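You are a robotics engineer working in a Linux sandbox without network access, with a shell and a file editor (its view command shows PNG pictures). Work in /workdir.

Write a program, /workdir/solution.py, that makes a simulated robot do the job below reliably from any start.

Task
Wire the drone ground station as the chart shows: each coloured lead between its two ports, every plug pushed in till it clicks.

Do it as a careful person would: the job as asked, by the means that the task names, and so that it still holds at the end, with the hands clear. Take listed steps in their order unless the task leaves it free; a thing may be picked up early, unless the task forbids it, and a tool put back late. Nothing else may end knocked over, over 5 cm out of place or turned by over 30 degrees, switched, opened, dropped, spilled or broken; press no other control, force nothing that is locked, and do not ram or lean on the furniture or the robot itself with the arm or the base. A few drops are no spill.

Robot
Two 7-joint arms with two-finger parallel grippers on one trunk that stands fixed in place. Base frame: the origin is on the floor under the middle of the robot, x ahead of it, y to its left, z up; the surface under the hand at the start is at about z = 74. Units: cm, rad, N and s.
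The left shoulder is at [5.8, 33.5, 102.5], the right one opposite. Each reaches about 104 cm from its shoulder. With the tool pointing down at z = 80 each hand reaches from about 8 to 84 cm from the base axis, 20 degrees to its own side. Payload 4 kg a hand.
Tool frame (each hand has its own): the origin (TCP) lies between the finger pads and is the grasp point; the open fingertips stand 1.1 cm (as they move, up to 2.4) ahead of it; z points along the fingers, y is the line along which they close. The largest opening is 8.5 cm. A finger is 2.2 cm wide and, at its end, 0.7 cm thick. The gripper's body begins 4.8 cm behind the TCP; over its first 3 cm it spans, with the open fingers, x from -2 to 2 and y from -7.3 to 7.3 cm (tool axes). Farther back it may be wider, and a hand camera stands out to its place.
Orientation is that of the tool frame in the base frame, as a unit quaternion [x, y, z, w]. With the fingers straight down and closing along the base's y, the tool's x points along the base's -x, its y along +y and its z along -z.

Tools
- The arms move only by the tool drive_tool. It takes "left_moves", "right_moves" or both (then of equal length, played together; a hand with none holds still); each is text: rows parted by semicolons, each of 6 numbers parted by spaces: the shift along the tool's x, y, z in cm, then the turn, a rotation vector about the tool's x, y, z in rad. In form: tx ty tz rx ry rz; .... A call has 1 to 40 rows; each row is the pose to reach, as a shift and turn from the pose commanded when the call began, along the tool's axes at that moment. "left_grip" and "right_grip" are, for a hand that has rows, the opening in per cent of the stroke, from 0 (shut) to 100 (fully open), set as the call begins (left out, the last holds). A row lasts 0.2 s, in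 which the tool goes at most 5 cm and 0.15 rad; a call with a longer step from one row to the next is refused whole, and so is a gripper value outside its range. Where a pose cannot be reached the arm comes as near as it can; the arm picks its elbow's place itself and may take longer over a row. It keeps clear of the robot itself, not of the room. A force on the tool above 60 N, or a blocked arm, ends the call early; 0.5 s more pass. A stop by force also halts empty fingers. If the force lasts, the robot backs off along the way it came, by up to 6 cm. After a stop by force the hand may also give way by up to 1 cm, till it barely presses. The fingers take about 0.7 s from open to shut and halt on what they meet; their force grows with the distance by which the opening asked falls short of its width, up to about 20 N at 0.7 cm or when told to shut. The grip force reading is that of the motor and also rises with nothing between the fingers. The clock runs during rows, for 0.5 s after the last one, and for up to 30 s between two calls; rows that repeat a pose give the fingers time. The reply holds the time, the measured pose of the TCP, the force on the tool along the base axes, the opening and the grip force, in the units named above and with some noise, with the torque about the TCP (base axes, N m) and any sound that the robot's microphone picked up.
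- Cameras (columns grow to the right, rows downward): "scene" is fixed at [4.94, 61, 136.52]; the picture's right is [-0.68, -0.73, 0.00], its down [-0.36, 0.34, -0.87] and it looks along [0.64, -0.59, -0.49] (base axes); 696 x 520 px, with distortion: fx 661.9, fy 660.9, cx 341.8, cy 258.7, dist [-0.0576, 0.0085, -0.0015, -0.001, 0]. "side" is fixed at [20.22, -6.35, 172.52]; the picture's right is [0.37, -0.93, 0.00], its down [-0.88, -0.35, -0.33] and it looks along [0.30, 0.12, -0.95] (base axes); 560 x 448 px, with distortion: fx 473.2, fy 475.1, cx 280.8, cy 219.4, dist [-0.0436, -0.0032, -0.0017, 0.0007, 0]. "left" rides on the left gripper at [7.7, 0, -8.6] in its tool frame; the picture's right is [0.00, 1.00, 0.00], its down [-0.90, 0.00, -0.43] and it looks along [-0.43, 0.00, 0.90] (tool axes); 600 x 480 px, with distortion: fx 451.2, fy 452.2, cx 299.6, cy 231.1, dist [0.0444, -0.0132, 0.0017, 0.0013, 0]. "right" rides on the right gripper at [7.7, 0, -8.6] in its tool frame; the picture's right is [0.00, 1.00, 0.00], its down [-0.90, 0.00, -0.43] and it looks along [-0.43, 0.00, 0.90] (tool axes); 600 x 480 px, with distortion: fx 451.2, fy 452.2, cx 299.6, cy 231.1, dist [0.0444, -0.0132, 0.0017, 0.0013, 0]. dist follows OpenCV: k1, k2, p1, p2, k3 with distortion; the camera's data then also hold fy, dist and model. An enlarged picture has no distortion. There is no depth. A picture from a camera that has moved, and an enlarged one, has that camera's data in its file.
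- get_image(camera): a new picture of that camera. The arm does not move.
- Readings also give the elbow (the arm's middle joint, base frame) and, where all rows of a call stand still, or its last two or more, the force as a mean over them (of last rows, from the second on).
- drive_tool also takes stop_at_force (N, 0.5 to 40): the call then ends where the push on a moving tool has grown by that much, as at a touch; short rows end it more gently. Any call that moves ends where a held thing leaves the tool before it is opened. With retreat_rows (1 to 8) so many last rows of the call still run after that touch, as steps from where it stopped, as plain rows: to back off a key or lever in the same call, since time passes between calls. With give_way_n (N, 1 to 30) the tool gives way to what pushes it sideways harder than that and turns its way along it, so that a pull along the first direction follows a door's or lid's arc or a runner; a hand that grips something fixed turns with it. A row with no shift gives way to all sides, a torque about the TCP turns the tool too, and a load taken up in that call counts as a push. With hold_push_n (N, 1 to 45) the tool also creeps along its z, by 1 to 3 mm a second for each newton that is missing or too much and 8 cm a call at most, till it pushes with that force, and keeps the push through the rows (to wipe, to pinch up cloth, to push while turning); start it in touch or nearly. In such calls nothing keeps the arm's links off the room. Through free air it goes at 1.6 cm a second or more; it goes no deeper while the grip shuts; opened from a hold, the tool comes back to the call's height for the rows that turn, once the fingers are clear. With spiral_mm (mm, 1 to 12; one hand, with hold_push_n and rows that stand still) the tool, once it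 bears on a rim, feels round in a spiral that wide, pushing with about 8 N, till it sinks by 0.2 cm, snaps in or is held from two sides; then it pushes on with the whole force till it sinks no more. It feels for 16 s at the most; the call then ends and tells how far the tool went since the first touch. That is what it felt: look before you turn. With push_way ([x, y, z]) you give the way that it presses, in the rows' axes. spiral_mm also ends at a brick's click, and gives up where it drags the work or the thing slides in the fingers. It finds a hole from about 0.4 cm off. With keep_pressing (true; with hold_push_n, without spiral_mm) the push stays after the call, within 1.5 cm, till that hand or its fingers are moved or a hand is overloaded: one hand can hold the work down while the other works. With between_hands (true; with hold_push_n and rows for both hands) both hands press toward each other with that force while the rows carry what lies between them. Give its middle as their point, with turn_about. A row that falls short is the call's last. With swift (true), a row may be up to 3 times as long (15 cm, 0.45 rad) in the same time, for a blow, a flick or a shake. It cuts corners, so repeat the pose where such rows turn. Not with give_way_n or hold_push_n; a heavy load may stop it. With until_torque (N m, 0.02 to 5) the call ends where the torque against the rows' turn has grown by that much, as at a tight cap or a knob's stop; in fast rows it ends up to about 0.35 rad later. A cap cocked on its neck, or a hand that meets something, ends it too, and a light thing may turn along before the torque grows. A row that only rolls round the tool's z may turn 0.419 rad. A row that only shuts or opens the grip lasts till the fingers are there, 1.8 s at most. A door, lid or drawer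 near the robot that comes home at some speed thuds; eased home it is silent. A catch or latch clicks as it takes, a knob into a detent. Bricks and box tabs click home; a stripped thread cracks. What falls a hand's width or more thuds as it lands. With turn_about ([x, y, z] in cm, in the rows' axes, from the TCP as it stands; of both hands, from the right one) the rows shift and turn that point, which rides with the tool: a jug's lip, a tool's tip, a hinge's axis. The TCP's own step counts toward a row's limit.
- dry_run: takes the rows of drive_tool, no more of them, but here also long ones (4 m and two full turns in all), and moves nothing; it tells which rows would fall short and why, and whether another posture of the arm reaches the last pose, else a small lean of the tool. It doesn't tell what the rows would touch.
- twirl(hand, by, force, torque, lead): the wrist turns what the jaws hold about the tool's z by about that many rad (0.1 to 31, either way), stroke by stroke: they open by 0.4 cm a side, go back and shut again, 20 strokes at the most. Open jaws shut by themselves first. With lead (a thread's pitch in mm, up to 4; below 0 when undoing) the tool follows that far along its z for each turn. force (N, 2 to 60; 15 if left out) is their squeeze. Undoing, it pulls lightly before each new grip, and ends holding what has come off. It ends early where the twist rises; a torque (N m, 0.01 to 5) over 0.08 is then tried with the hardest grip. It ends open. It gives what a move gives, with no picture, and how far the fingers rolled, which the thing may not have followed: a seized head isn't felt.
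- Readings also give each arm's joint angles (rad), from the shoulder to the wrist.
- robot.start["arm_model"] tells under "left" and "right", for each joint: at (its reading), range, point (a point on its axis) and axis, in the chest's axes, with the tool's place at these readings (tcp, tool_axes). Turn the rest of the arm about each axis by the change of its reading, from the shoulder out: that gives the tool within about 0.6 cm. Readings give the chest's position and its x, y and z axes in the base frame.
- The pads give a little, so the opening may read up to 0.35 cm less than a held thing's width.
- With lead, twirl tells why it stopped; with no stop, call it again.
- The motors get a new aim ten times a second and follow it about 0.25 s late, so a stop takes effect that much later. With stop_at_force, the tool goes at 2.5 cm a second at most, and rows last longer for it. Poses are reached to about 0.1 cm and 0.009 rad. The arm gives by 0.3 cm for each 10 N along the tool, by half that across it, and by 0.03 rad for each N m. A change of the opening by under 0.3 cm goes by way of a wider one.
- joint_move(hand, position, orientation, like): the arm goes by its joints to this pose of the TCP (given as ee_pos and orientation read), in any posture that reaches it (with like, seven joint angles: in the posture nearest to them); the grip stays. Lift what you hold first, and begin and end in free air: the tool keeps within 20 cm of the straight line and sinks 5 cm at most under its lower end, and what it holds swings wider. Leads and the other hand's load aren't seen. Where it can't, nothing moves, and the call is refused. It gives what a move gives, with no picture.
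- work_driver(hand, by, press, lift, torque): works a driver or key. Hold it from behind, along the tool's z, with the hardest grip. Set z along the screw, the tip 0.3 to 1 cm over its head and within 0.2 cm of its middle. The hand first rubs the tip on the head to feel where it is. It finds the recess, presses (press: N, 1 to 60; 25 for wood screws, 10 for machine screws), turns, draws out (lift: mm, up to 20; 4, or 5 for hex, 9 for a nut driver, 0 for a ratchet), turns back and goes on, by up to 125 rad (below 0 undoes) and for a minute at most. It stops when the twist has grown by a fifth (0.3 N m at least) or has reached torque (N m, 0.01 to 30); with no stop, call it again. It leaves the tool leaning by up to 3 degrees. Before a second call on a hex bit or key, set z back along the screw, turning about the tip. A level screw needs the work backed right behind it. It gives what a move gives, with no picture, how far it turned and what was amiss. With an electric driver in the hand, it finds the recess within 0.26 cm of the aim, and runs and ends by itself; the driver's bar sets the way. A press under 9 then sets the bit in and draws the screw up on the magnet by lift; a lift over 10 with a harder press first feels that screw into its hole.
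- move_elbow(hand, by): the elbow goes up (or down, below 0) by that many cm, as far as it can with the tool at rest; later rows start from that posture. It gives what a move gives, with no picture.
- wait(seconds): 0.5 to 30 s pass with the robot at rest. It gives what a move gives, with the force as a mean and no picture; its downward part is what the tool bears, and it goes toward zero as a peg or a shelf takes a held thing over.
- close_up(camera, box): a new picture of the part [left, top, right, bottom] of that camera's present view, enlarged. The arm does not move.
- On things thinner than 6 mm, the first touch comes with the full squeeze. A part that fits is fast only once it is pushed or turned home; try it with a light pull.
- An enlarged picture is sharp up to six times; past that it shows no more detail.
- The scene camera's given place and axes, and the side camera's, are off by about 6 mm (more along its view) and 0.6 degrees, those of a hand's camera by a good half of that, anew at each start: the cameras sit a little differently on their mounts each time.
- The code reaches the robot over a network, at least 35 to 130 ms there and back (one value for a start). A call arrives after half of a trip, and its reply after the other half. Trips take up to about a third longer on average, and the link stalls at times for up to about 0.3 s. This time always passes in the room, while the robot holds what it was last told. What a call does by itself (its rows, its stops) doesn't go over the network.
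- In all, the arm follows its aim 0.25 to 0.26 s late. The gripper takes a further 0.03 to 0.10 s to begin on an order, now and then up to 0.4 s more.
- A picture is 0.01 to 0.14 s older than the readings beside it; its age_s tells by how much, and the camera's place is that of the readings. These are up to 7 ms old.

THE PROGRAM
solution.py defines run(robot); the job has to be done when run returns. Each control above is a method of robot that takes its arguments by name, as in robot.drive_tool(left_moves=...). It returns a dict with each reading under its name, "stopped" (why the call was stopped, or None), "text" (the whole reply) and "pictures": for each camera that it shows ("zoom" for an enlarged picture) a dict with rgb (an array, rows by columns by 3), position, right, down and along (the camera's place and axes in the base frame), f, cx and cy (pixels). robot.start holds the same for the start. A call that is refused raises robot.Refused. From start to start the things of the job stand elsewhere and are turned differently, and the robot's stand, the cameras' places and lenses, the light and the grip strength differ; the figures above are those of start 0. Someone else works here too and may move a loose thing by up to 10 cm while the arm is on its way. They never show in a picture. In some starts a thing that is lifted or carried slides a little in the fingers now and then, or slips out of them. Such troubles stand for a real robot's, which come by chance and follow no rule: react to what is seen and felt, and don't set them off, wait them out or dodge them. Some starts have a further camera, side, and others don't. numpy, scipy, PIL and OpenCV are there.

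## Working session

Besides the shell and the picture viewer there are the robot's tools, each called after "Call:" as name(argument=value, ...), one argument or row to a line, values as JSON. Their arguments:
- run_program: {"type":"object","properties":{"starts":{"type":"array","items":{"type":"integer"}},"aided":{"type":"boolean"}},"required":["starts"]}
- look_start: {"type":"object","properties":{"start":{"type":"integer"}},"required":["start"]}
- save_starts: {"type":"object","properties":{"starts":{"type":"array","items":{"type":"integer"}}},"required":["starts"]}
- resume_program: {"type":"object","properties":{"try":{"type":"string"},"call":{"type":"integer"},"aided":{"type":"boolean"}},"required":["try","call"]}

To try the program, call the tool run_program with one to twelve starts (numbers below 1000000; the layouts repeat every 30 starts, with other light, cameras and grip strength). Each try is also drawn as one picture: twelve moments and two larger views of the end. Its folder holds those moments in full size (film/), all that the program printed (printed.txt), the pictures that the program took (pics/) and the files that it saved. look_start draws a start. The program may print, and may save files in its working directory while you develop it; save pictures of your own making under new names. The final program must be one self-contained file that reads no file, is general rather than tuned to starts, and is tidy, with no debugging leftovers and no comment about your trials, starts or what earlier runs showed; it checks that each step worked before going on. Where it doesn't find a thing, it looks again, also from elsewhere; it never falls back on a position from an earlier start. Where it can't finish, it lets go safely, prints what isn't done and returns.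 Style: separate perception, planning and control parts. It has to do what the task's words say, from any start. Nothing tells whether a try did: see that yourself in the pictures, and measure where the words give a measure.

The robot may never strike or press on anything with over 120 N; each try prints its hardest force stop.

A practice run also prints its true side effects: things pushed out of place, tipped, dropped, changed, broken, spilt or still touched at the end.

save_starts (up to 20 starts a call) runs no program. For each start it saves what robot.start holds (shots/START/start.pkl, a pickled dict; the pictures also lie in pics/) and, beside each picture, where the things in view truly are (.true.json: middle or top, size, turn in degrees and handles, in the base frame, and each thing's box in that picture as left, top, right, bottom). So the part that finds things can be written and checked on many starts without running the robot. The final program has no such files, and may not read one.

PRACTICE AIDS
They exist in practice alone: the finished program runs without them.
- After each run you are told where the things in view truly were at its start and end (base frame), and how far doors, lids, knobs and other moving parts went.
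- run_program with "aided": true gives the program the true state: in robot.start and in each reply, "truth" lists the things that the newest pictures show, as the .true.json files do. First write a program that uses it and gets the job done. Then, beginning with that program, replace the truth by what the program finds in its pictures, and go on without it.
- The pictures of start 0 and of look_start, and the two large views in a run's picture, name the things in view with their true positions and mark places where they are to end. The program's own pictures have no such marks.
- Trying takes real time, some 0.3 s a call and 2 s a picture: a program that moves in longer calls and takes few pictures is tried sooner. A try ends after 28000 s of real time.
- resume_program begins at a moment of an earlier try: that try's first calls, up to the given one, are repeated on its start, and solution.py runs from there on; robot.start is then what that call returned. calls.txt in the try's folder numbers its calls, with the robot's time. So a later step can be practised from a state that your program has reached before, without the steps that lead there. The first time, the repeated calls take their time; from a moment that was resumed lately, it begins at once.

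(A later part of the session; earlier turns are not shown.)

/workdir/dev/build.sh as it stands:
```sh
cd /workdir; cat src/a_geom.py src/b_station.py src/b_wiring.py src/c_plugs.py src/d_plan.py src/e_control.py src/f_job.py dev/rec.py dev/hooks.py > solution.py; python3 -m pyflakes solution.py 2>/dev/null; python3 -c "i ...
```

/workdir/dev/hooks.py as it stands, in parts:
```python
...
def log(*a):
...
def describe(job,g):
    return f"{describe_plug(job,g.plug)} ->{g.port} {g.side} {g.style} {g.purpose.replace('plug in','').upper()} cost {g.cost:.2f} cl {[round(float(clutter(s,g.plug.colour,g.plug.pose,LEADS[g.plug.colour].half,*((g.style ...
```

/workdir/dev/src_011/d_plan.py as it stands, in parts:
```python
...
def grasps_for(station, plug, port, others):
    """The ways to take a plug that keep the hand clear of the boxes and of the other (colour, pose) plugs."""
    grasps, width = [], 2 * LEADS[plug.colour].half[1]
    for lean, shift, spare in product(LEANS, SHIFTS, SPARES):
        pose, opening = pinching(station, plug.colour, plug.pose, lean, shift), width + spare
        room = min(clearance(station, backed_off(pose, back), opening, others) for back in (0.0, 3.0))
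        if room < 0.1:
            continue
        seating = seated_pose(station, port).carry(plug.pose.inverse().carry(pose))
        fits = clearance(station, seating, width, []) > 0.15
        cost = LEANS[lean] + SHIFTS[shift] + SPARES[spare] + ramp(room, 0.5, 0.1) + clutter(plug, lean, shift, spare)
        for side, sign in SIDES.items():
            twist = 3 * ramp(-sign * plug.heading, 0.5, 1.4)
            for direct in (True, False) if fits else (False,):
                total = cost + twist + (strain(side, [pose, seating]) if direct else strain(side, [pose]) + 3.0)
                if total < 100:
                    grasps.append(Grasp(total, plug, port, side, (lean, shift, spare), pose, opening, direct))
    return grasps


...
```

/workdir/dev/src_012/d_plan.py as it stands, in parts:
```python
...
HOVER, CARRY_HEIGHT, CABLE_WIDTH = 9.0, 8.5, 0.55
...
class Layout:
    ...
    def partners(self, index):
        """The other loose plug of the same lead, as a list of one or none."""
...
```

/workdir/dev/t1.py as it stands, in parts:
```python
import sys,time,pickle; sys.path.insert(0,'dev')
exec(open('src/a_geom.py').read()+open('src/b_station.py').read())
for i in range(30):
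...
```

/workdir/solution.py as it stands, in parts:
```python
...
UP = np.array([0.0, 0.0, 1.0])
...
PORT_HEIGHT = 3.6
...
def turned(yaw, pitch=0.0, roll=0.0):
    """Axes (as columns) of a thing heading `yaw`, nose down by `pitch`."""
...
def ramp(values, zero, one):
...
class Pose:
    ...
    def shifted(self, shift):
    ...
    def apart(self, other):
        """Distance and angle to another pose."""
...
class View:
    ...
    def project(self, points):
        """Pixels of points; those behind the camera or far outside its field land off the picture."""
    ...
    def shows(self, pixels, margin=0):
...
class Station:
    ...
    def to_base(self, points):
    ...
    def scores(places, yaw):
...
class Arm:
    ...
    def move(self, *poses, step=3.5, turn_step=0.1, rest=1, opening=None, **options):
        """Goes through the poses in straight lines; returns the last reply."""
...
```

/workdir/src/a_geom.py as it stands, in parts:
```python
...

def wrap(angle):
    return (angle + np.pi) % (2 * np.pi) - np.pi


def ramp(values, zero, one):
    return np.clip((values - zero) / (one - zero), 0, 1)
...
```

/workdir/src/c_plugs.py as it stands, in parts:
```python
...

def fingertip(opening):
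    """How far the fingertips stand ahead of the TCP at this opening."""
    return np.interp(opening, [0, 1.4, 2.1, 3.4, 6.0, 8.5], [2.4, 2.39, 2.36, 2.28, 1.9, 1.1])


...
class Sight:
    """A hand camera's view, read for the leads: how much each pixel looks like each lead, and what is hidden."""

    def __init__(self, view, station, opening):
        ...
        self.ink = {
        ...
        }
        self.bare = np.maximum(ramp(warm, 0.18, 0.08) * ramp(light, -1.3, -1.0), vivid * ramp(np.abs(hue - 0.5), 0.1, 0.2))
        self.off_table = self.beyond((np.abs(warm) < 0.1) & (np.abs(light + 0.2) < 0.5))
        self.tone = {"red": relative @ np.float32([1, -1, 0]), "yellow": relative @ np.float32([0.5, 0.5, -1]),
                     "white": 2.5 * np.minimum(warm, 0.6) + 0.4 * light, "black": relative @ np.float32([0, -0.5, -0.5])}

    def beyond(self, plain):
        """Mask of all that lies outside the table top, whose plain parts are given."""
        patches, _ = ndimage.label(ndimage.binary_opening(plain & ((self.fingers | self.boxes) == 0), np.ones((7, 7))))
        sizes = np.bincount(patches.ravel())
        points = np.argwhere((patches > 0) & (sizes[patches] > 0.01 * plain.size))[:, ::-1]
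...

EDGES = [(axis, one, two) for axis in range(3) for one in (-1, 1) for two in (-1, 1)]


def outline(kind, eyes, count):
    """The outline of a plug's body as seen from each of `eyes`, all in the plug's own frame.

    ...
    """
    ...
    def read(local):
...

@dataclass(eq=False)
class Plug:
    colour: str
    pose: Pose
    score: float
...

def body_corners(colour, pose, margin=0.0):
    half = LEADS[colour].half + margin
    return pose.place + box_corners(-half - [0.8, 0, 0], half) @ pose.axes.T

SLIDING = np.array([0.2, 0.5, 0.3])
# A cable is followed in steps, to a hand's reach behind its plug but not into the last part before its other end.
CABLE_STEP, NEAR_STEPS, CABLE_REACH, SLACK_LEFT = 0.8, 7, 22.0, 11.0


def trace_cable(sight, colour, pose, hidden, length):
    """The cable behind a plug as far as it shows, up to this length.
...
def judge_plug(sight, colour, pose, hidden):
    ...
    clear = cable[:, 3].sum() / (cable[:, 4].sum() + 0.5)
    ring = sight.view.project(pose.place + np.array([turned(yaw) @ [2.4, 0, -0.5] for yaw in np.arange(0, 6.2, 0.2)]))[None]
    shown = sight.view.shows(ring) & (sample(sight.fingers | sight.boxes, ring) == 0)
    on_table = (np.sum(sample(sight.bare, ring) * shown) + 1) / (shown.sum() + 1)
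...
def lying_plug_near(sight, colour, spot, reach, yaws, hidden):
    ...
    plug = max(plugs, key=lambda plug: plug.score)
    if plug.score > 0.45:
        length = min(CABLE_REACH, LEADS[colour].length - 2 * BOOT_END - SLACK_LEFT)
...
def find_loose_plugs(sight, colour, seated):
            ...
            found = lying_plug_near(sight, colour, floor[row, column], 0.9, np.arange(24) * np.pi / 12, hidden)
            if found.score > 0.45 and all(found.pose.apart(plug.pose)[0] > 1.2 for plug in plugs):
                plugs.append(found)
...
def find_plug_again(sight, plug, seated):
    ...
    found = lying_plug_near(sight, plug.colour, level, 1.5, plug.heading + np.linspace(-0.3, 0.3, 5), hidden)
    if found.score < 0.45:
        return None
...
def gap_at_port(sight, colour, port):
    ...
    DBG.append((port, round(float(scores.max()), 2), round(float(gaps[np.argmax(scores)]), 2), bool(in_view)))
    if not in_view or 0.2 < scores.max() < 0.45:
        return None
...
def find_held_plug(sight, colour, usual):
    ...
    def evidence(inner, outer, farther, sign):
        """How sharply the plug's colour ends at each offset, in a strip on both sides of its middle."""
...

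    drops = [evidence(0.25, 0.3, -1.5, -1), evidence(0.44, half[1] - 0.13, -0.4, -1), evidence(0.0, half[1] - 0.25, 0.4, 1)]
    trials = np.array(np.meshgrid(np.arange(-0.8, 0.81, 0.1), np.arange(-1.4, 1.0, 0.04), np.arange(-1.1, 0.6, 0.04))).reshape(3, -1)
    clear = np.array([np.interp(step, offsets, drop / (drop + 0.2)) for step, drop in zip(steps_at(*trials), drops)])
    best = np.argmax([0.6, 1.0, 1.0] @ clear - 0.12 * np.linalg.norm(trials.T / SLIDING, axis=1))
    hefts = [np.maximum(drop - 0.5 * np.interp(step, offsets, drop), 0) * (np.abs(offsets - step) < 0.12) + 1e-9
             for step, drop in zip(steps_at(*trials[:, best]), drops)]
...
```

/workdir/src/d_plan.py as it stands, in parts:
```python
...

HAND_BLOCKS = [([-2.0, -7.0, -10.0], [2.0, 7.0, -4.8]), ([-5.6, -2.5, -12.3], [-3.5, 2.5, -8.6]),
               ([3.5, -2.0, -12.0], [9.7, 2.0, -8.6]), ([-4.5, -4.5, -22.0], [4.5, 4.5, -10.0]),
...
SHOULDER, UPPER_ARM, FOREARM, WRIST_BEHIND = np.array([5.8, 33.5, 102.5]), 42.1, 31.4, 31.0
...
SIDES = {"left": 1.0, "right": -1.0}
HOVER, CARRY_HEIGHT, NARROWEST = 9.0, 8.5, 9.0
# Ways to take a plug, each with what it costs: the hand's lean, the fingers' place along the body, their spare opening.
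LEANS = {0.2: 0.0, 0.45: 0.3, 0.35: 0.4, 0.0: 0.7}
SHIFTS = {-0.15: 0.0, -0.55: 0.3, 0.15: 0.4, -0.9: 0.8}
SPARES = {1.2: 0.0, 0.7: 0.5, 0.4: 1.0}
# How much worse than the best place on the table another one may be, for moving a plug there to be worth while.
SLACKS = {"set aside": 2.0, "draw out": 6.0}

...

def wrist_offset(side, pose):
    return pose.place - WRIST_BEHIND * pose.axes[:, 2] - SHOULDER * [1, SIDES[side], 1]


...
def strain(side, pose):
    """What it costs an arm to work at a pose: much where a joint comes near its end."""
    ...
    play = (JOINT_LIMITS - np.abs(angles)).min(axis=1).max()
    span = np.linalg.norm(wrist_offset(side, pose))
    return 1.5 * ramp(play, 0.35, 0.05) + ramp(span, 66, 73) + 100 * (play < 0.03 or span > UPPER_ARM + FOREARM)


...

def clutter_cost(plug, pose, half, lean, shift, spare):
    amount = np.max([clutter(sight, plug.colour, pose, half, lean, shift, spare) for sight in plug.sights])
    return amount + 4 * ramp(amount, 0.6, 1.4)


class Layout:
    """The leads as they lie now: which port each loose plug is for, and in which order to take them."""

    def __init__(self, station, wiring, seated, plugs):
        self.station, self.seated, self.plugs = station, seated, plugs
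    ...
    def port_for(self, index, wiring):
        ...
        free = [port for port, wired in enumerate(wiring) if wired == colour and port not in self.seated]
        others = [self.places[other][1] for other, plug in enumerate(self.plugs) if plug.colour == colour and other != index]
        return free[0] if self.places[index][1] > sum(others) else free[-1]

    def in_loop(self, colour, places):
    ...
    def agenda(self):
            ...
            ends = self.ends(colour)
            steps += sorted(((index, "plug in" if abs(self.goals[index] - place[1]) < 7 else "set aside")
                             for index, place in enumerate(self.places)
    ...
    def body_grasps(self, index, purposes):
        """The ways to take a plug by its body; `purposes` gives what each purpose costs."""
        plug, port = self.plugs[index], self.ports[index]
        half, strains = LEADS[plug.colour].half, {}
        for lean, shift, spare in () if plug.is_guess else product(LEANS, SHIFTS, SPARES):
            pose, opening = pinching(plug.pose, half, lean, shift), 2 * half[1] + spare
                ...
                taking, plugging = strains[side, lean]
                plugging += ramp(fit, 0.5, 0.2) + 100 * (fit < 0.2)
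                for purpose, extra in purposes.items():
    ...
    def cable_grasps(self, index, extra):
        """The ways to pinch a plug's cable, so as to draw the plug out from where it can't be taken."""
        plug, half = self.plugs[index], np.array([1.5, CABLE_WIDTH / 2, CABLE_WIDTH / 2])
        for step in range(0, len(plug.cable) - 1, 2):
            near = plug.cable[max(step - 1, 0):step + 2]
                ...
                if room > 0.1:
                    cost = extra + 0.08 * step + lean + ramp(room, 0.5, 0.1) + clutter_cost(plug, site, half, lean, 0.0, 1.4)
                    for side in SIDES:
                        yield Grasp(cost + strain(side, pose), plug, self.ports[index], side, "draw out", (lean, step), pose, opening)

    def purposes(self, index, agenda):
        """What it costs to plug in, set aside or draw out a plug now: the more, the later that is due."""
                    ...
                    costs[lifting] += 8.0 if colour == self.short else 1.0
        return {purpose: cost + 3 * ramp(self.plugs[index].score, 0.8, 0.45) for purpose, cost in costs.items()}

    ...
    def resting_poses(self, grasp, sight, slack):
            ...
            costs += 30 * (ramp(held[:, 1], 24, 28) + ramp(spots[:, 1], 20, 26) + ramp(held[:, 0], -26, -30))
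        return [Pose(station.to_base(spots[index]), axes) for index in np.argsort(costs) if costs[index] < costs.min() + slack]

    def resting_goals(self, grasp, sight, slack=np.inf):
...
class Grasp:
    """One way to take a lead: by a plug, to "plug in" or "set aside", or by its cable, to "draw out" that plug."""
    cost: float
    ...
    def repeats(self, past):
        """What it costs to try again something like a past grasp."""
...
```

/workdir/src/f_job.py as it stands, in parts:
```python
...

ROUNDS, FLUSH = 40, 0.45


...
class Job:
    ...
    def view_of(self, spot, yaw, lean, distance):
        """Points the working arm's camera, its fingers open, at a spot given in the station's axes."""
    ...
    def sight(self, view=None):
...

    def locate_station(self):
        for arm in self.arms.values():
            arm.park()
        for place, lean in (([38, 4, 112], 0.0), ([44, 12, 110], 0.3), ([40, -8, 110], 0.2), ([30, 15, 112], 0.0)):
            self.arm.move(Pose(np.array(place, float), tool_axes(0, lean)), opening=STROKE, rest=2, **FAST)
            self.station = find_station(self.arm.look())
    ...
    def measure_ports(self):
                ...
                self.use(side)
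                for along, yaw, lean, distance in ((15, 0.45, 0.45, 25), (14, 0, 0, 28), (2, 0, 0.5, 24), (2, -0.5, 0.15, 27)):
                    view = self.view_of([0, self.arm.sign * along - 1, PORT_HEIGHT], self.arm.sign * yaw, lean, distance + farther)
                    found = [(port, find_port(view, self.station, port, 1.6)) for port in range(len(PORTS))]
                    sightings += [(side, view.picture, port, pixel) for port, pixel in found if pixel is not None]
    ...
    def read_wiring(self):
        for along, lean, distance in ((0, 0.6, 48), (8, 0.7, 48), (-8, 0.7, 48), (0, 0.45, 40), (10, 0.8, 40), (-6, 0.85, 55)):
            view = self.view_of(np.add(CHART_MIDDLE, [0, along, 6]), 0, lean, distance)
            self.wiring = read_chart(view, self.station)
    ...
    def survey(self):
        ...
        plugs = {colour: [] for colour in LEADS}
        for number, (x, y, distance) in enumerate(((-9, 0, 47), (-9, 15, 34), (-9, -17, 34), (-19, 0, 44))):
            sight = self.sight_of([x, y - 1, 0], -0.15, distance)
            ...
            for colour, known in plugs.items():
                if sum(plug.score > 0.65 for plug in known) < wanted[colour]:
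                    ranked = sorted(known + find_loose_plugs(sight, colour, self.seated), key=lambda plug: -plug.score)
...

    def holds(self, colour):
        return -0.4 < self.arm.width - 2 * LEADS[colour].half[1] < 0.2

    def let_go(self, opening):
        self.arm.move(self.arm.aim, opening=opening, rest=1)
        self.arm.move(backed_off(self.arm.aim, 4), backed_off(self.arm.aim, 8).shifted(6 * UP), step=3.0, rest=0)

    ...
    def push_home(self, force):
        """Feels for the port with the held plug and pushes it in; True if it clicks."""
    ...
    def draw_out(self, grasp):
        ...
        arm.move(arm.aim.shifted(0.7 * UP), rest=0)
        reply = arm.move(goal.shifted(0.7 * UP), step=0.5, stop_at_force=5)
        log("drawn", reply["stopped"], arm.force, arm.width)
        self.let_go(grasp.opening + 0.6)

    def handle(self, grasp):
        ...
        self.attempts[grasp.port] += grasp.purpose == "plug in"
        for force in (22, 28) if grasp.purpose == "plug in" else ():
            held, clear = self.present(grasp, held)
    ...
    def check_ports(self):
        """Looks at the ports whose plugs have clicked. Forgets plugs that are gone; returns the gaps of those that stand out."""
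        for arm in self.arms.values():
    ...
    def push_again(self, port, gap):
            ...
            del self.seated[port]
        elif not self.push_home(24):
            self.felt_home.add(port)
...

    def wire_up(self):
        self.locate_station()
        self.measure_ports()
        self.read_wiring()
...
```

```bash
cd /workdir; python3 - <<'E'
def rep(a,b,n=1):
    global s
    assert s.count(a)==n,(s.count(a),a)
    s=s.replace(a,b)
p='src/c_plugs.py'; s=open(p).read()
rep('''        self.bare = np.maximum(ramp(warm, 0.18, 0.08) * ramp(light, -1.3, -1.0), vivid * ramp(np.abs(hue - 0.5), 0.1, 0.2))
''','''        self.bare = np.maximum(ramp(warm, 0.18, 0.08) * ramp(light, -1.3, -1.0),
                               vivid * ramp(np.abs(hue - 0.5), 0.1, 0.2))
''')
rep('''        self.tone = {"red": relative @ np.float32([1, -1, 0]), "yellow": relative @ np.float32([0.5, 0.5, -1]),
                     "white": 2.5 * np.minimum(warm, 0.6) + 0.4 * light, "black": relative @ np.float32([0, -0.5, -0.5])}
''','''        self.tone = {
            "red": relative @ np.float32([1, -1, 0]),
            "yellow": relative @ np.float32([0.5, 0.5, -1]),
            "white": 2.5 * np.minimum(warm, 0.6) + 0.4 * light,
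            "black": relative @ np.float32([0, -0.5, -0.5]),
        }
''')
rep('''    """A hand camera's view, read for the leads: how much each pixel looks like each lead, and what is hidden."""
''','''    """A hand camera's view, read for the leads.

    For each lead, `ink` tells how much a pixel looks like it, and `tone` is the grey picture that best shows its edges.
    `fingers`, `boxes` and `off_table` mask what is not table; `bare` is what may lie round a plug.
    """
''')
rep('''    ring = sight.view.project(pose.place + np.array([turned(yaw) @ [2.4, 0, -0.5] for yaw in np.arange(0, 6.2, 0.2)]))[None]
''','''    around = np.array([turned(yaw) @ [2.4, 0, -0.5] for yaw in np.arange(0, 6.2, 0.2)])
    ring = sight.view.project(pose.place + around)[None]
''')
rep('''    drops = [evidence(0.25, 0.3, -1.5, -1), evidence(0.44, half[1] - 0.13, -0.4, -1), evidence(0.0, half[1] - 0.25, 0.4, 1)]
    trials = np.array(np.meshgrid(np.arange(-0.8, 0.81, 0.1), np.arange(-1.4, 1.0, 0.04), np.arange(-1.1, 0.6, 0.04))).reshape(3, -1)
''','''    drops = [evidence(0.25, 0.3, -1.5, -1), evidence(0.44, half[1] - 0.13, -0.4, -1),
             evidence(0.0, half[1] - 0.25, 0.4, 1)]
    ranges = np.arange(-0.8, 0.81, 0.1), np.arange(-1.4, 1.0, 0.04), np.arange(-1.1, 0.6, 0.04)
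    trials = np.array(np.meshgrid(*ranges)).reshape(3, -1)
''')
rep('''SLIDING = np.array([0.2, 0.5, 0.3])
# A cable is followed in steps, to a hand's reach behind its plug but not into the last part before its other end.
CABLE_STEP, NEAR_STEPS, CABLE_REACH, SLACK_LEFT = 0.8, 7, 22.0, 11.0


''','')
rep('''def fingertip(opening):''','''# The scores from which a plug counts as seen, and as clearly seen.
SEEN, CLEAR = 0.45, 0.65
# A cable is followed in steps, to a hand's reach behind its plug but not into the last part before its other end.
CABLE_STEP, NEAR_STEPS, CABLE_REACH, SLACK_LEFT = 0.8, 7, 22.0, 11.0
# How much a plug commonly shifts between the pads: along itself, upward, and in pitch.
SLIDING = np.array([0.2, 0.5, 0.3])
# A body's edges: the axis that each runs along, and its sides along the two next axes.
EDGES = [(axis, one, two) for axis in range(3) for one in (-1, 1) for two in (-1, 1)]


def fingertip(opening):''')
rep('''EDGES = [(axis, one, two) for axis in range(3) for one in (-1, 1) for two in (-1, 1)]


def outline''','''def outline''')
rep("if plug.score > 0.45:","if plug.score > SEEN:")
rep("if found.score > 0.45 and","if found.score > SEEN and")
rep("if found.score < 0.45:","if found.score < SEEN:")
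rep("0.2 < scores.max() < 0.45","0.2 < scores.max() < SEEN")
rep('''class Plug:
    colour''','''class Plug:
    """A plug as seen: how clearly (zero for a mere guess), in which views, and the course of its cable."""
    colour''')
rep('''def body_corners(colour, pose, margin=0.0):
    half''','''def body_corners(colour, pose, margin):
    half''')
open(p,'w').write(s)
p='src/d_plan.py'; s=open(p).read()
rep('''        others = [self.places[other][1] for other, plug in enumerate(self.plugs) if plug.colour == colour and other != index]
        return free[0] if self.places[index][1] > sum(others) else free[-1]
''','''        partners = [other for other, plug in enumerate(self.plugs) if plug.colour == colour and other != index]
        divide = self.places[partners[0]][1] if partners else 0.0
        return free[0] if self.places[index][1] > divide else free[-1]
''')
rep('''                    cost = extra + 0.08 * step + lean + ramp(room, 0.5, 0.1) + clutter_cost(plug, site, half, lean, 0.0, 1.4)
                    for side in SIDES:
                        yield Grasp(cost + strain(side, pose), plug, self.ports[index], side, "draw out", (lean, step), pose, opening)
''','''                    cost = extra + 0.08 * step + lean + ramp(room, 0.5, 0.1)
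                    cost += clutter_cost(plug, site, half, lean, 0.0, 1.4)
                    for side in SIDES:
                        yield Grasp(cost + strain(side, pose), plug, port, side, DRAW_OUT, (lean, step), pose, opening)
''')
rep('''        plug, half = self.plugs[index], np.array([1.5, CABLE_WIDTH / 2, CABLE_WIDTH / 2])
''','''        plug, port = self.plugs[index], self.ports[index]
        half = np.array([1.5, CABLE_WIDTH / 2, CABLE_WIDTH / 2])
''')
rep('''        return [Pose(station.to_base(spots[index]), axes) for index in np.argsort(costs) if costs[index] < costs.min() + slack]
''','''        ranked = [index for index in np.argsort(costs) if costs[index] < costs.min() + slack]
        return [Pose(station.to_base(spots[index]), axes) for index in ranked]
''')
a=s.index('@dataclass\nclass Grasp'); grasp=s[a:].rstrip('\n'); s=s[:a].rstrip('\n')+'\n'
rep('class Layout:',grasp+'\n\n\nclass Layout:')
rep('''by a plug, to "plug in" or "set aside", or by its cable, to "draw out" that plug.''','''by a plug, to plug that in or set it aside, or by the cable, to draw the plug out.''')
for k,v in (('"plug in"','PLUG_IN'),('"set aside"','SET_ASIDE'),('"draw out"','DRAW_OUT')): s=s.replace(k,v)
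rep('''HOVER, CARRY_HEIGHT, NARROWEST = 9.0, 8.5, 9.0
''','''HOVER, CARRY_HEIGHT, NARROWEST = 9.0, 8.5, 9.0
PLUG_IN, SET_ASIDE, DRAW_OUT = "plug in", "set aside", "draw out"
''')
rep('''HAND_BLOCKS = [''','''# The hand behind its fingers, as (low, high) corners in the tool frame.
HAND_BLOCKS = [''')
rep('''        costs = {PLUG_IN: due[PLUG_IN], SET_ASIDE: min(due.get(SET_ASIDE, np.inf), soonest + 3), DRAW_OUT: soonest + 3.3}
''','''        costs = {PLUG_IN: due[PLUG_IN], SET_ASIDE: min(due.get(SET_ASIDE, np.inf), soonest + 3),
                 DRAW_OUT: soonest + 3.3}
''')
rep("ramp(self.plugs[index].score, 0.8, 0.45)","ramp(self.plugs[index].score, 0.8, SEEN)")
rep('''        for lean, shift, spare in () if plug.is_guess else product(LEANS, SHIFTS, SPARES):''','''        for lean, shift, spare in product(LEANS, SHIFTS, SPARES):''')
rep('''            for grasp in (*self.cable_grasps(index, costs.pop(DRAW_OUT)), *self.body_grasps(index, costs)):
                grasp.cost += 0.4 * (grasp.side != working_side) + sum(grasp.repeats(past) for past in tried)
                waiting += [grasp] * int(grasp.cost < 100)
            waiting.sort(key=lambda grasp: grasp.cost)
''','''            found = list(self.cable_grasps(index, costs.pop(DRAW_OUT)))
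            if not self.plugs[index].is_guess:
                found += self.body_grasps(index, costs)
            for grasp in found:
                grasp.cost += 0.4 * (grasp.side != working_side) + sum(grasp.repeats(past) for past in tried)
            waiting += [grasp for grasp in found if grasp.cost < IMPOSSIBLE]
            waiting.sort(key=lambda grasp: grasp.cost)
''')
rep("100 * (play < 0.03 or span > UPPER_ARM + FOREARM)","IMPOSSIBLE * beyond")
rep('''    span = np.linalg.norm(wrist_offset(side, pose))
''','''    span = np.linalg.norm(wrist_offset(side, pose))
    beyond = play < 0.03 or span > UPPER_ARM + FOREARM
''')
rep("100 * (fit < 0.2)","IMPOSSIBLE * (fit < 0.2)")
rep('''# How much worse than''','''IMPOSSIBLE = 100.0
# How much worse than''')
rep('''def wrist_offset(side, pose):
''','''def wrist_offset(side, pose):
    """The way from an arm's shoulder to its wrist."""
''')
rep('''def clutter_cost(plug, pose, half, lean, shift, spare):
''','''def clutter_cost(plug, pose, half, lean, shift, spare):
    """What the clutter round a grasp costs, going by the worst of the plug's views."""
''')
open(p,'w').write(s)
p='src/f_job.py'; s=open(p).read()
for k,v in (('"plug in"','PLUG_IN'),('"set aside"','SET_ASIDE'),('"draw out"','DRAW_OUT')): s=s.replace(k,v)
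rep('''                for along, yaw, lean, distance in ((15, 0.45, 0.45, 25), (14, 0, 0, 28), (2, 0, 0.5, 24), (2, -0.5, 0.15, 27)):
                    view = self.view_of([0, self.arm.sign * along - 1, PORT_HEIGHT], self.arm.sign * yaw, lean, distance + farther)
''','''                for along, yaw, lean, distance in PORT_VIEWS:
                    spot = [0, self.arm.sign * along - 1, PORT_HEIGHT]
                    view = self.view_of(spot, self.arm.sign * yaw, lean, distance + farther)
''')
rep('''        for along, lean, distance in ((0, 0.6, 48), (8, 0.7, 48), (-8, 0.7, 48), (0, 0.45, 40), (10, 0.8, 40), (-6, 0.85, 55)):
''','''        """Reads the chart, from elsewhere if it isn't clear."""
        for along, lean, distance in CHART_VIEWS:
''')
rep('''    def locate_station(self):
''','''    def locate_station(self):
        """Looks over the table till the row of boxes shows."""
''')
rep('''        for place, lean in (([38, 4, 112], 0.0), ([44, 12, 110], 0.3), ([40, -8, 110], 0.2), ([30, 15, 112], 0.0)):
''','''        for place, lean in SEARCH_VIEWS:
''')
rep('''enumerate(((-9, 0, 47), (-9, 15, 34), (-9, -17, 34), (-19, 0, 44))):''','''enumerate(SURVEY_VIEWS):''')
rep('''ROUNDS, FLUSH = 40, 0.45
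''','''# Views, in the order in which they are used: where the hand goes or what it aims at, its turn or lean, its distance.
SEARCH_VIEWS = [([38, 4, 112], 0.0), ([44, 12, 110], 0.3), ([40, -8, 110], 0.2), ([30, 15, 112], 0.0)]
PORT_VIEWS = [(15, 0.45, 0.45, 25), (14, 0, 0, 28), (2, 0, 0.5, 24), (2, -0.5, 0.15, 27)]
CHART_VIEWS = [(0, 0.6, 48), (8, 0.7, 48), (-8, 0.7, 48), (0, 0.45, 40), (10, 0.8, 40), (-6, 0.85, 55)]
SURVEY_VIEWS = [(-9, 0, 47), (-9, 15, 34), (-9, -17, 34), (-19, 0, 44)]
# The forces of a first and a second push, the widest gap of a plug that counts as in, and the most grasps in all.
PUSHES, FLUSH, ROUNDS = (22, 28), 0.45, 40
''')
rep("for force in (22, 28) if","for force in PUSHES if")
rep("self.push_home(24)","self.push_home(PUSHES[0])")
rep("plug.score > 0.65","plug.score > CLEAR",2)
rep('''"""Looks at the ports whose plugs have clicked. Forgets plugs that are gone; returns the gaps of those that stand out."""''','''"""Looks at the plugs that have clicked; forgets those that are gone, and returns the gaps of loose ones."""''')
rep('''    def holds(self, colour):
''','''    def holds(self, colour):
        """Whether the fingers are as far apart as this lead's plug is wide."""
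''')
rep('''    def let_go(self, opening):
''','''    def let_go(self, opening):
        """Opens the fingers and draws them up and away."""
''')
rep('''            if 0.12 < arm.width < 0.9 if grasp.purpose == DRAW_OUT else self.holds(grasp.plug.colour):
''','''            holds_cable = 0.12 < arm.width < 0.9
            if holds_cable if grasp.purpose == DRAW_OUT else self.holds(grasp.plug.colour):
''')
rep('''        reply = arm.move(goal.shifted(0.7 * UP), step=0.5, stop_at_force=5)
        log("drawn", reply["stopped"], arm.force, arm.width)
''','''        arm.move(goal.shifted(0.7 * UP), step=0.5, stop_at_force=5)
        log("drawn", round(arm.pose.apart(goal)[0], 1), arm.force, arm.width)
''')
rep('''    def wire_up(self):
''','''    def wire_up(self):
        """Returns once all plugs have clicked and have been seen in their ports."""
''')
open(p,'w').write(s)
E
sed -i "s/g.purpose.replace('plug in','')/g.purpose.replace('plug in','')/" dev/hooks.py
cat > dev/unused.py <<'E'
import ast,re,collections
src=open('/workdir/solution.py').read(); tree=ast.parse(src)
words=collections.Counter(re.findall(r'[A-Za-z_]\w*',src))
names=set()
for n in ast.walk(tree):
    if isinstance(n,(ast.FunctionDef,ast.ClassDef)): names.add(n.name)
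    if isinstance(n,ast.Name) and isinstance(n.ctx,ast.Store): names.add(n.id)
    if isinstance(n,ast.Attribute) and isinstance(n.ctx,ast.Store): names.add(n.attr)
    if isinstance(n,ast.alias): names.add(n.asname or n.name)
print('used once:',[n for n in names if words[n]<2])
for f in ast.walk(tree):
    if isinstance(f,ast.FunctionDef):
        st={n.id for n in ast.walk(f) if isinstance(n,ast.Name) and isinstance(n.ctx,ast.Store)}|{a.arg for a in f.args.args}
        ld={n.id for n in ast.walk(f) if isinstance(n,ast.Name) and isinstance(n.ctx,ast.Load)}
        u=st-ld-{'_','self'}
        if u: print(f.name,u)
import builtins,symtable,solution
def walk(t):
    for s in t.get_symbols():
        if s.is_global() and s.is_referenced() and not hasattr(solution,s.get_name()) and not hasattr(builtins,s.get_name()): print('undefined',s.get_name(),t.get_name())
    for c in t.get_children(): walk(c)
walk(symtable.symtable(src,'s','exec'))
E
sh dev/final.sh; PYTHONPATH=. python3 dev/unused.py; awk 'length>120{print NR": "$0}' solution.py; python3 dev/t9.py 017_start24:25,242; sed -n '/control: the job/,$p' solution.py | sed -n 1,175p
```

```text
0
1629 solution.py
used once: ['__post_init__', 'wrap', 'run']
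017_start24 25
    0.8 yellow [-4.7  5.6] 1 left set aside (0.2, -0.15) 0.0 rest [-22.  13.]
    0.9 yellow [-4.7  5.6] 1 right set aside (0.2, -0.15) 0.4 rest [-22.  13.]
    0.9 yellow [-4.7  5.6] 1 left draw out (0.0, 2) 3.54 rest [-9. 15.]
017_start24 242
    0.7 yellow [-1.  -6.7] 1 left draw out (0.0, 26) 12.53 rest [-10.  -0.]
    0.7 yellow [-1.  -6.7] 1 right draw out (0.0, 26) 12.93 rest [-10.  -0.]
# ---------------------------------------------------------------- control: the job

# Views, in the order in which they are used: where the hand goes or what it aims at, its turn or lean, its distance.
SEARCH_VIEWS = [([38, 4, 112], 0.0), ([44, 12, 110], 0.3), ([40, -8, 110], 0.2), ([30, 15, 112], 0.0)]
PORT_VIEWS = [(15, 0.45, 0.45, 25), (14, 0, 0, 28), (2, 0, 0.5, 24), (2, -0.5, 0.15, 27)]
CHART_VIEWS = [(0, 0.6, 48), (8, 0.7, 48), (-8, 0.7, 48), (0, 0.45, 40), (10, 0.8, 40), (-6, 0.85, 55)]
SURVEY_VIEWS = [(-9, 0, 47), (-9, 15, 34), (-9, -17, 34), (-19, 0, 44)]
# The forces of a first and a second push, the widest gap of a plug that counts as in, and the most grasps in all.
PUSHES, FLUSH, ROUNDS = (22, 28), 0.45, 40


class CannotFinish(Exception):
    """The job has to be given up, for the reason that this carries."""


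class Job:
    """Takes the plugs to their ports one by one, and looks afresh before each.

    `seated` maps ports to the colours of the plugs in them. `clicked` holds the ports in which a plug has clicked
    at some time, and `felt_home` those whose plug went no farther at a second push.
    """

    def __init__(self, robot):
        self.arms = {side: Arm(robot, side) for side in SIDES}
        self.arm = self.arms["left"]
        self.station = self.wiring = self.overview = self.layout = None
        self.seated = {}
        self.clicked, self.felt_home = set(), set()
        self.tried = []
        self.attempts = [0] * len(PORTS)

    def use(self, side):
        """Makes this the working arm; the other one waits out of the way."""
        if side != self.arm.side:
            self.arm.park()
            self.arm = self.arms[side]

    def view_of(self, spot, yaw, lean, distance):
        """Points the working arm's camera, its fingers open, at a spot given in the station's axes."""
        station, arm = self.station, self.arm
        pose = looking_at(arm.side, station.to_base(spot), station.yaw + yaw, lean, distance)
        arm.move(pose, opening=STROKE, rest=2, **FAST)
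        if arm.pose.apart(pose)[0] > 4 or arm.is_wound_up():
            arm.park()
            arm.move(*self.high_way(arm, pose), rest=2, **FAST)
        return arm.look()

    def sight(self, view=None):
        return Sight(view or self.arm.look(), self.station, self.arm.width)

    def sight_of(self, spot, lean, distance):
        """A look at a spot in the station's axes, with the other arm if the working one can't get there."""
        target = self.station.to_base(spot)

        def offside(side):
            pose = looking_at(side, target, self.station.yaw, lean, distance).carry(CAMERA)
            miss = np.linalg.norm(pose.place + distance * pose.axes[:, 2] - target)
            return miss + 4 * (side != self.arm.side) + max(-SIDES[side] * target[1] - 15, 0)

        self.use(min(SIDES, key=offside))
        return self.sight(self.view_of(spot, 0, lean, distance))

    # ------------------------------------------------------------ getting ready

    def locate_station(self):
        """Looks over the table till the row of boxes shows."""
        for arm in self.arms.values():
            arm.park()
        for place, lean in SEARCH_VIEWS:
            self.arm.move(Pose(np.array(place, float), tool_axes(0, lean)), opening=STROKE, rest=2, **FAST)
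            self.station = find_station(self.arm.look())
            if self.station is not None:
                return
        raise CannotFinish("the boxes of the ground station were not found")

    def measure_ports(self):
        """Looks at the ports with both hands from several sides, which also tells how the cameras sit."""
        sightings = []
        for farther in (0, 4, -3):
            for side in (self.arm.side, "left" if self.arm.side == "right" else "right"):
                self.use(side)
                for along, yaw, lean, distance in PORT_VIEWS:
                    spot = [0, self.arm.sign * along - 1, PORT_HEIGHT]
                    view = self.view_of(spot, self.arm.sign * yaw, lean, distance + farther)
                    found = [(port, find_port(view, self.station, port, 1.6)) for port in range(len(PORTS))]
                    sightings += [(side, view.picture, port, pixel) for port, pixel in found if pixel is not None]
            counts = [sum(sighting[0] == side for sighting in sightings) for side in SIDES]
            if min(counts) >= 6:
                station, mounts, miss = fit_station(sightings, self.station)
                if miss < 0.6 and len({sighting[2] for sighting in sightings}) == len(PORTS):
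                    self.station = station
                    for side, arm in self.arms.items():
                        arm.mount = mounts[side]
                    return
        raise CannotFinish("the ports could not be measured")

    def read_wiring(self):
        """Reads the chart, from elsewhere if it isn't clear."""
        for along, lean, distance in CHART_VIEWS:
            view = self.view_of(np.add(CHART_MIDDLE, [0, along, 6]), 0, lean, distance)
            self.wiring = read_chart(view, self.station)
            if self.wiring is not None:
                return
        raise CannotFinish("the chart could not be read")

    # ------------------------------------------------------------ choosing

    def survey(self):
        """The loose plugs; where some are missing it looks again from elsewhere, and at last follows their cables."""
        wanted = {colour: 2 - list(self.seated.values()).count(colour) for colour in LEADS}
        plugs = {colour: [] for colour in LEADS}
        for number, (x, y, distance) in enumerate(SURVEY_VIEWS):
            sight = self.sight_of([x, y - 1, 0], -0.15, distance)
            self.overview = self.overview if number else sight
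            for colour, known in plugs.items():
                if sum(plug.score > CLEAR for plug in known) < wanted[colour]:
                    ranked = sorted(known + find_loose_plugs(sight, colour, self.seated), key=lambda plug: -plug.score)
                    known[:] = [plug for k, plug in enumerate(ranked)
                                if all(plug.pose.apart(other.pose)[0] > 1.5 for other in ranked[:k])][:wanted[colour]]
            if all(sum(plug.score > CLEAR for plug in plugs[colour]) == wanted[colour] for colour in LEADS):
                break
        for colour, known in plugs.items():
            ends = [plug.pose for plug in known]
            ends += [seated_pose(self.station, port) for port in self.seated if self.seated[port] == colour]
            guess = find_lost_end(self.overview, colour, ends[0], self.seated) if len(ends) == 1 else None
            known += [guess] if guess else []
        return [plug for known in plugs.values() for plug in known]

    def best_grasp(self, plugs):
        """The cheapest grasp that an arm can carry through, or None."""
        self.layout = Layout(self.station, self.wiring, self.seated, plugs)
        beyond = set()
        for grasp in self.layout.grasps(self.arm.side, self.tried):
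            key = (id(grasp.plug), grasp.side, grasp.purpose, tuple(grasp.pose.axes[:, 2].round(1)))
            if key not in beyond and self.can_carry_out(grasp):
                return grasp
            beyond.add(key)
        return None

    def can_carry_out(self, grasp):
        """Whether its arm reaches the plug, and from there the port or a good place on the table."""
        if grasp.purpose == PLUG_IN:
            goals = [self.before_port(grasp.port, grasp.holding, gap, above) for gap, above in ((8, 2), (-1, 0))]
        else:
            goals = list(islice(self.layout.resting_goals(grasp, self.overview, SLACKS[grasp.purpose]), 1))
        if not goals:
            return False
        if grasp.side != self.arm.side:
            self.arm.park()
        arm = self.arms[grasp.side]
        return arm.reaches(*self.high_way(arm, backed_off(grasp.pose, HOVER)), grasp.pose, *goals)

    def look_closer(self, grasp):
        """The plug of this grasp as it shows from near by, or None if it isn't there."""
        if grasp.purpose == DRAW_OUT:
            sight = self.sight_of(self.station.to_own((grasp.plug.pose.place + grasp.pose.place) / 2), -0.2, 28)
            plug = find_plug_again(sight, grasp.plug, self.seated)
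            return grasp.plug if plug is None and cable_shows(sight, grasp.plug) else plug
        self.use(grasp.side)
        hover = backed_off(grasp.pose, HOVER)
        self.arm.move(*self.high_way(self.arm, hover), opening=grasp.opening, rest=2, **FAST)
        return find_plug_again(self.sight(), grasp.plug, self.seated) if self.arm.is_at(hover) else None

    def choose(self, plugs):
        """The next grasp, confirmed by a close look at its plug; None if there is none."""
        checked = set()
        while (grasp := self.best_grasp(plugs)) is not None:
            index = plugs.index(grasp.plug)
            look = (index, grasp.side, grasp.purpose == DRAW_OUT)
            if look in checked:
                return grasp
            checked.add(look)
            plug = self.look_closer(grasp)
            if plug is None:
                self.tried.append(grasp.noted())Traceback (most recent call last):
  File "/workdir/dev/unused.py", line 17, in <module>
    import builtins,symtable,solution
  File "/workdir/solution.py", line 10, in <module>
    import cv2
ModuleNotFoundError: No module named 'cv2'
```

```bash
cd /workdir; python3 - <<'E'
p='src/a_geom.py'; s=open(p).read()
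a='''def wrap(angle):
    return (angle + np.pi) % (2 * np.pi) - np.pi


'''
assert a in s; open(p,'w').write(s.replace(a,''))
E
sed -i 's/^import builtins,symtable,solution/import sys; sys.path.insert(0,"\/workdir"); import builtins,symtable,solution/' dev/unused.py; sh dev/final.sh; python3 dev/unused.py; mkdir -p dev/src_020; cp src/* dev/src_020/; cp solution.py dev/final_020.py; df -h /workdir | tail -1
```

```text
0
1625 solution.py
used once: ['run', '__post_init__']
undefined y top
undefined width top
undefined height top
undefined depth top
undefined axis top
undefined one top
undefined two top
/dev/vda        252G  3.4G   78G   5% /
```

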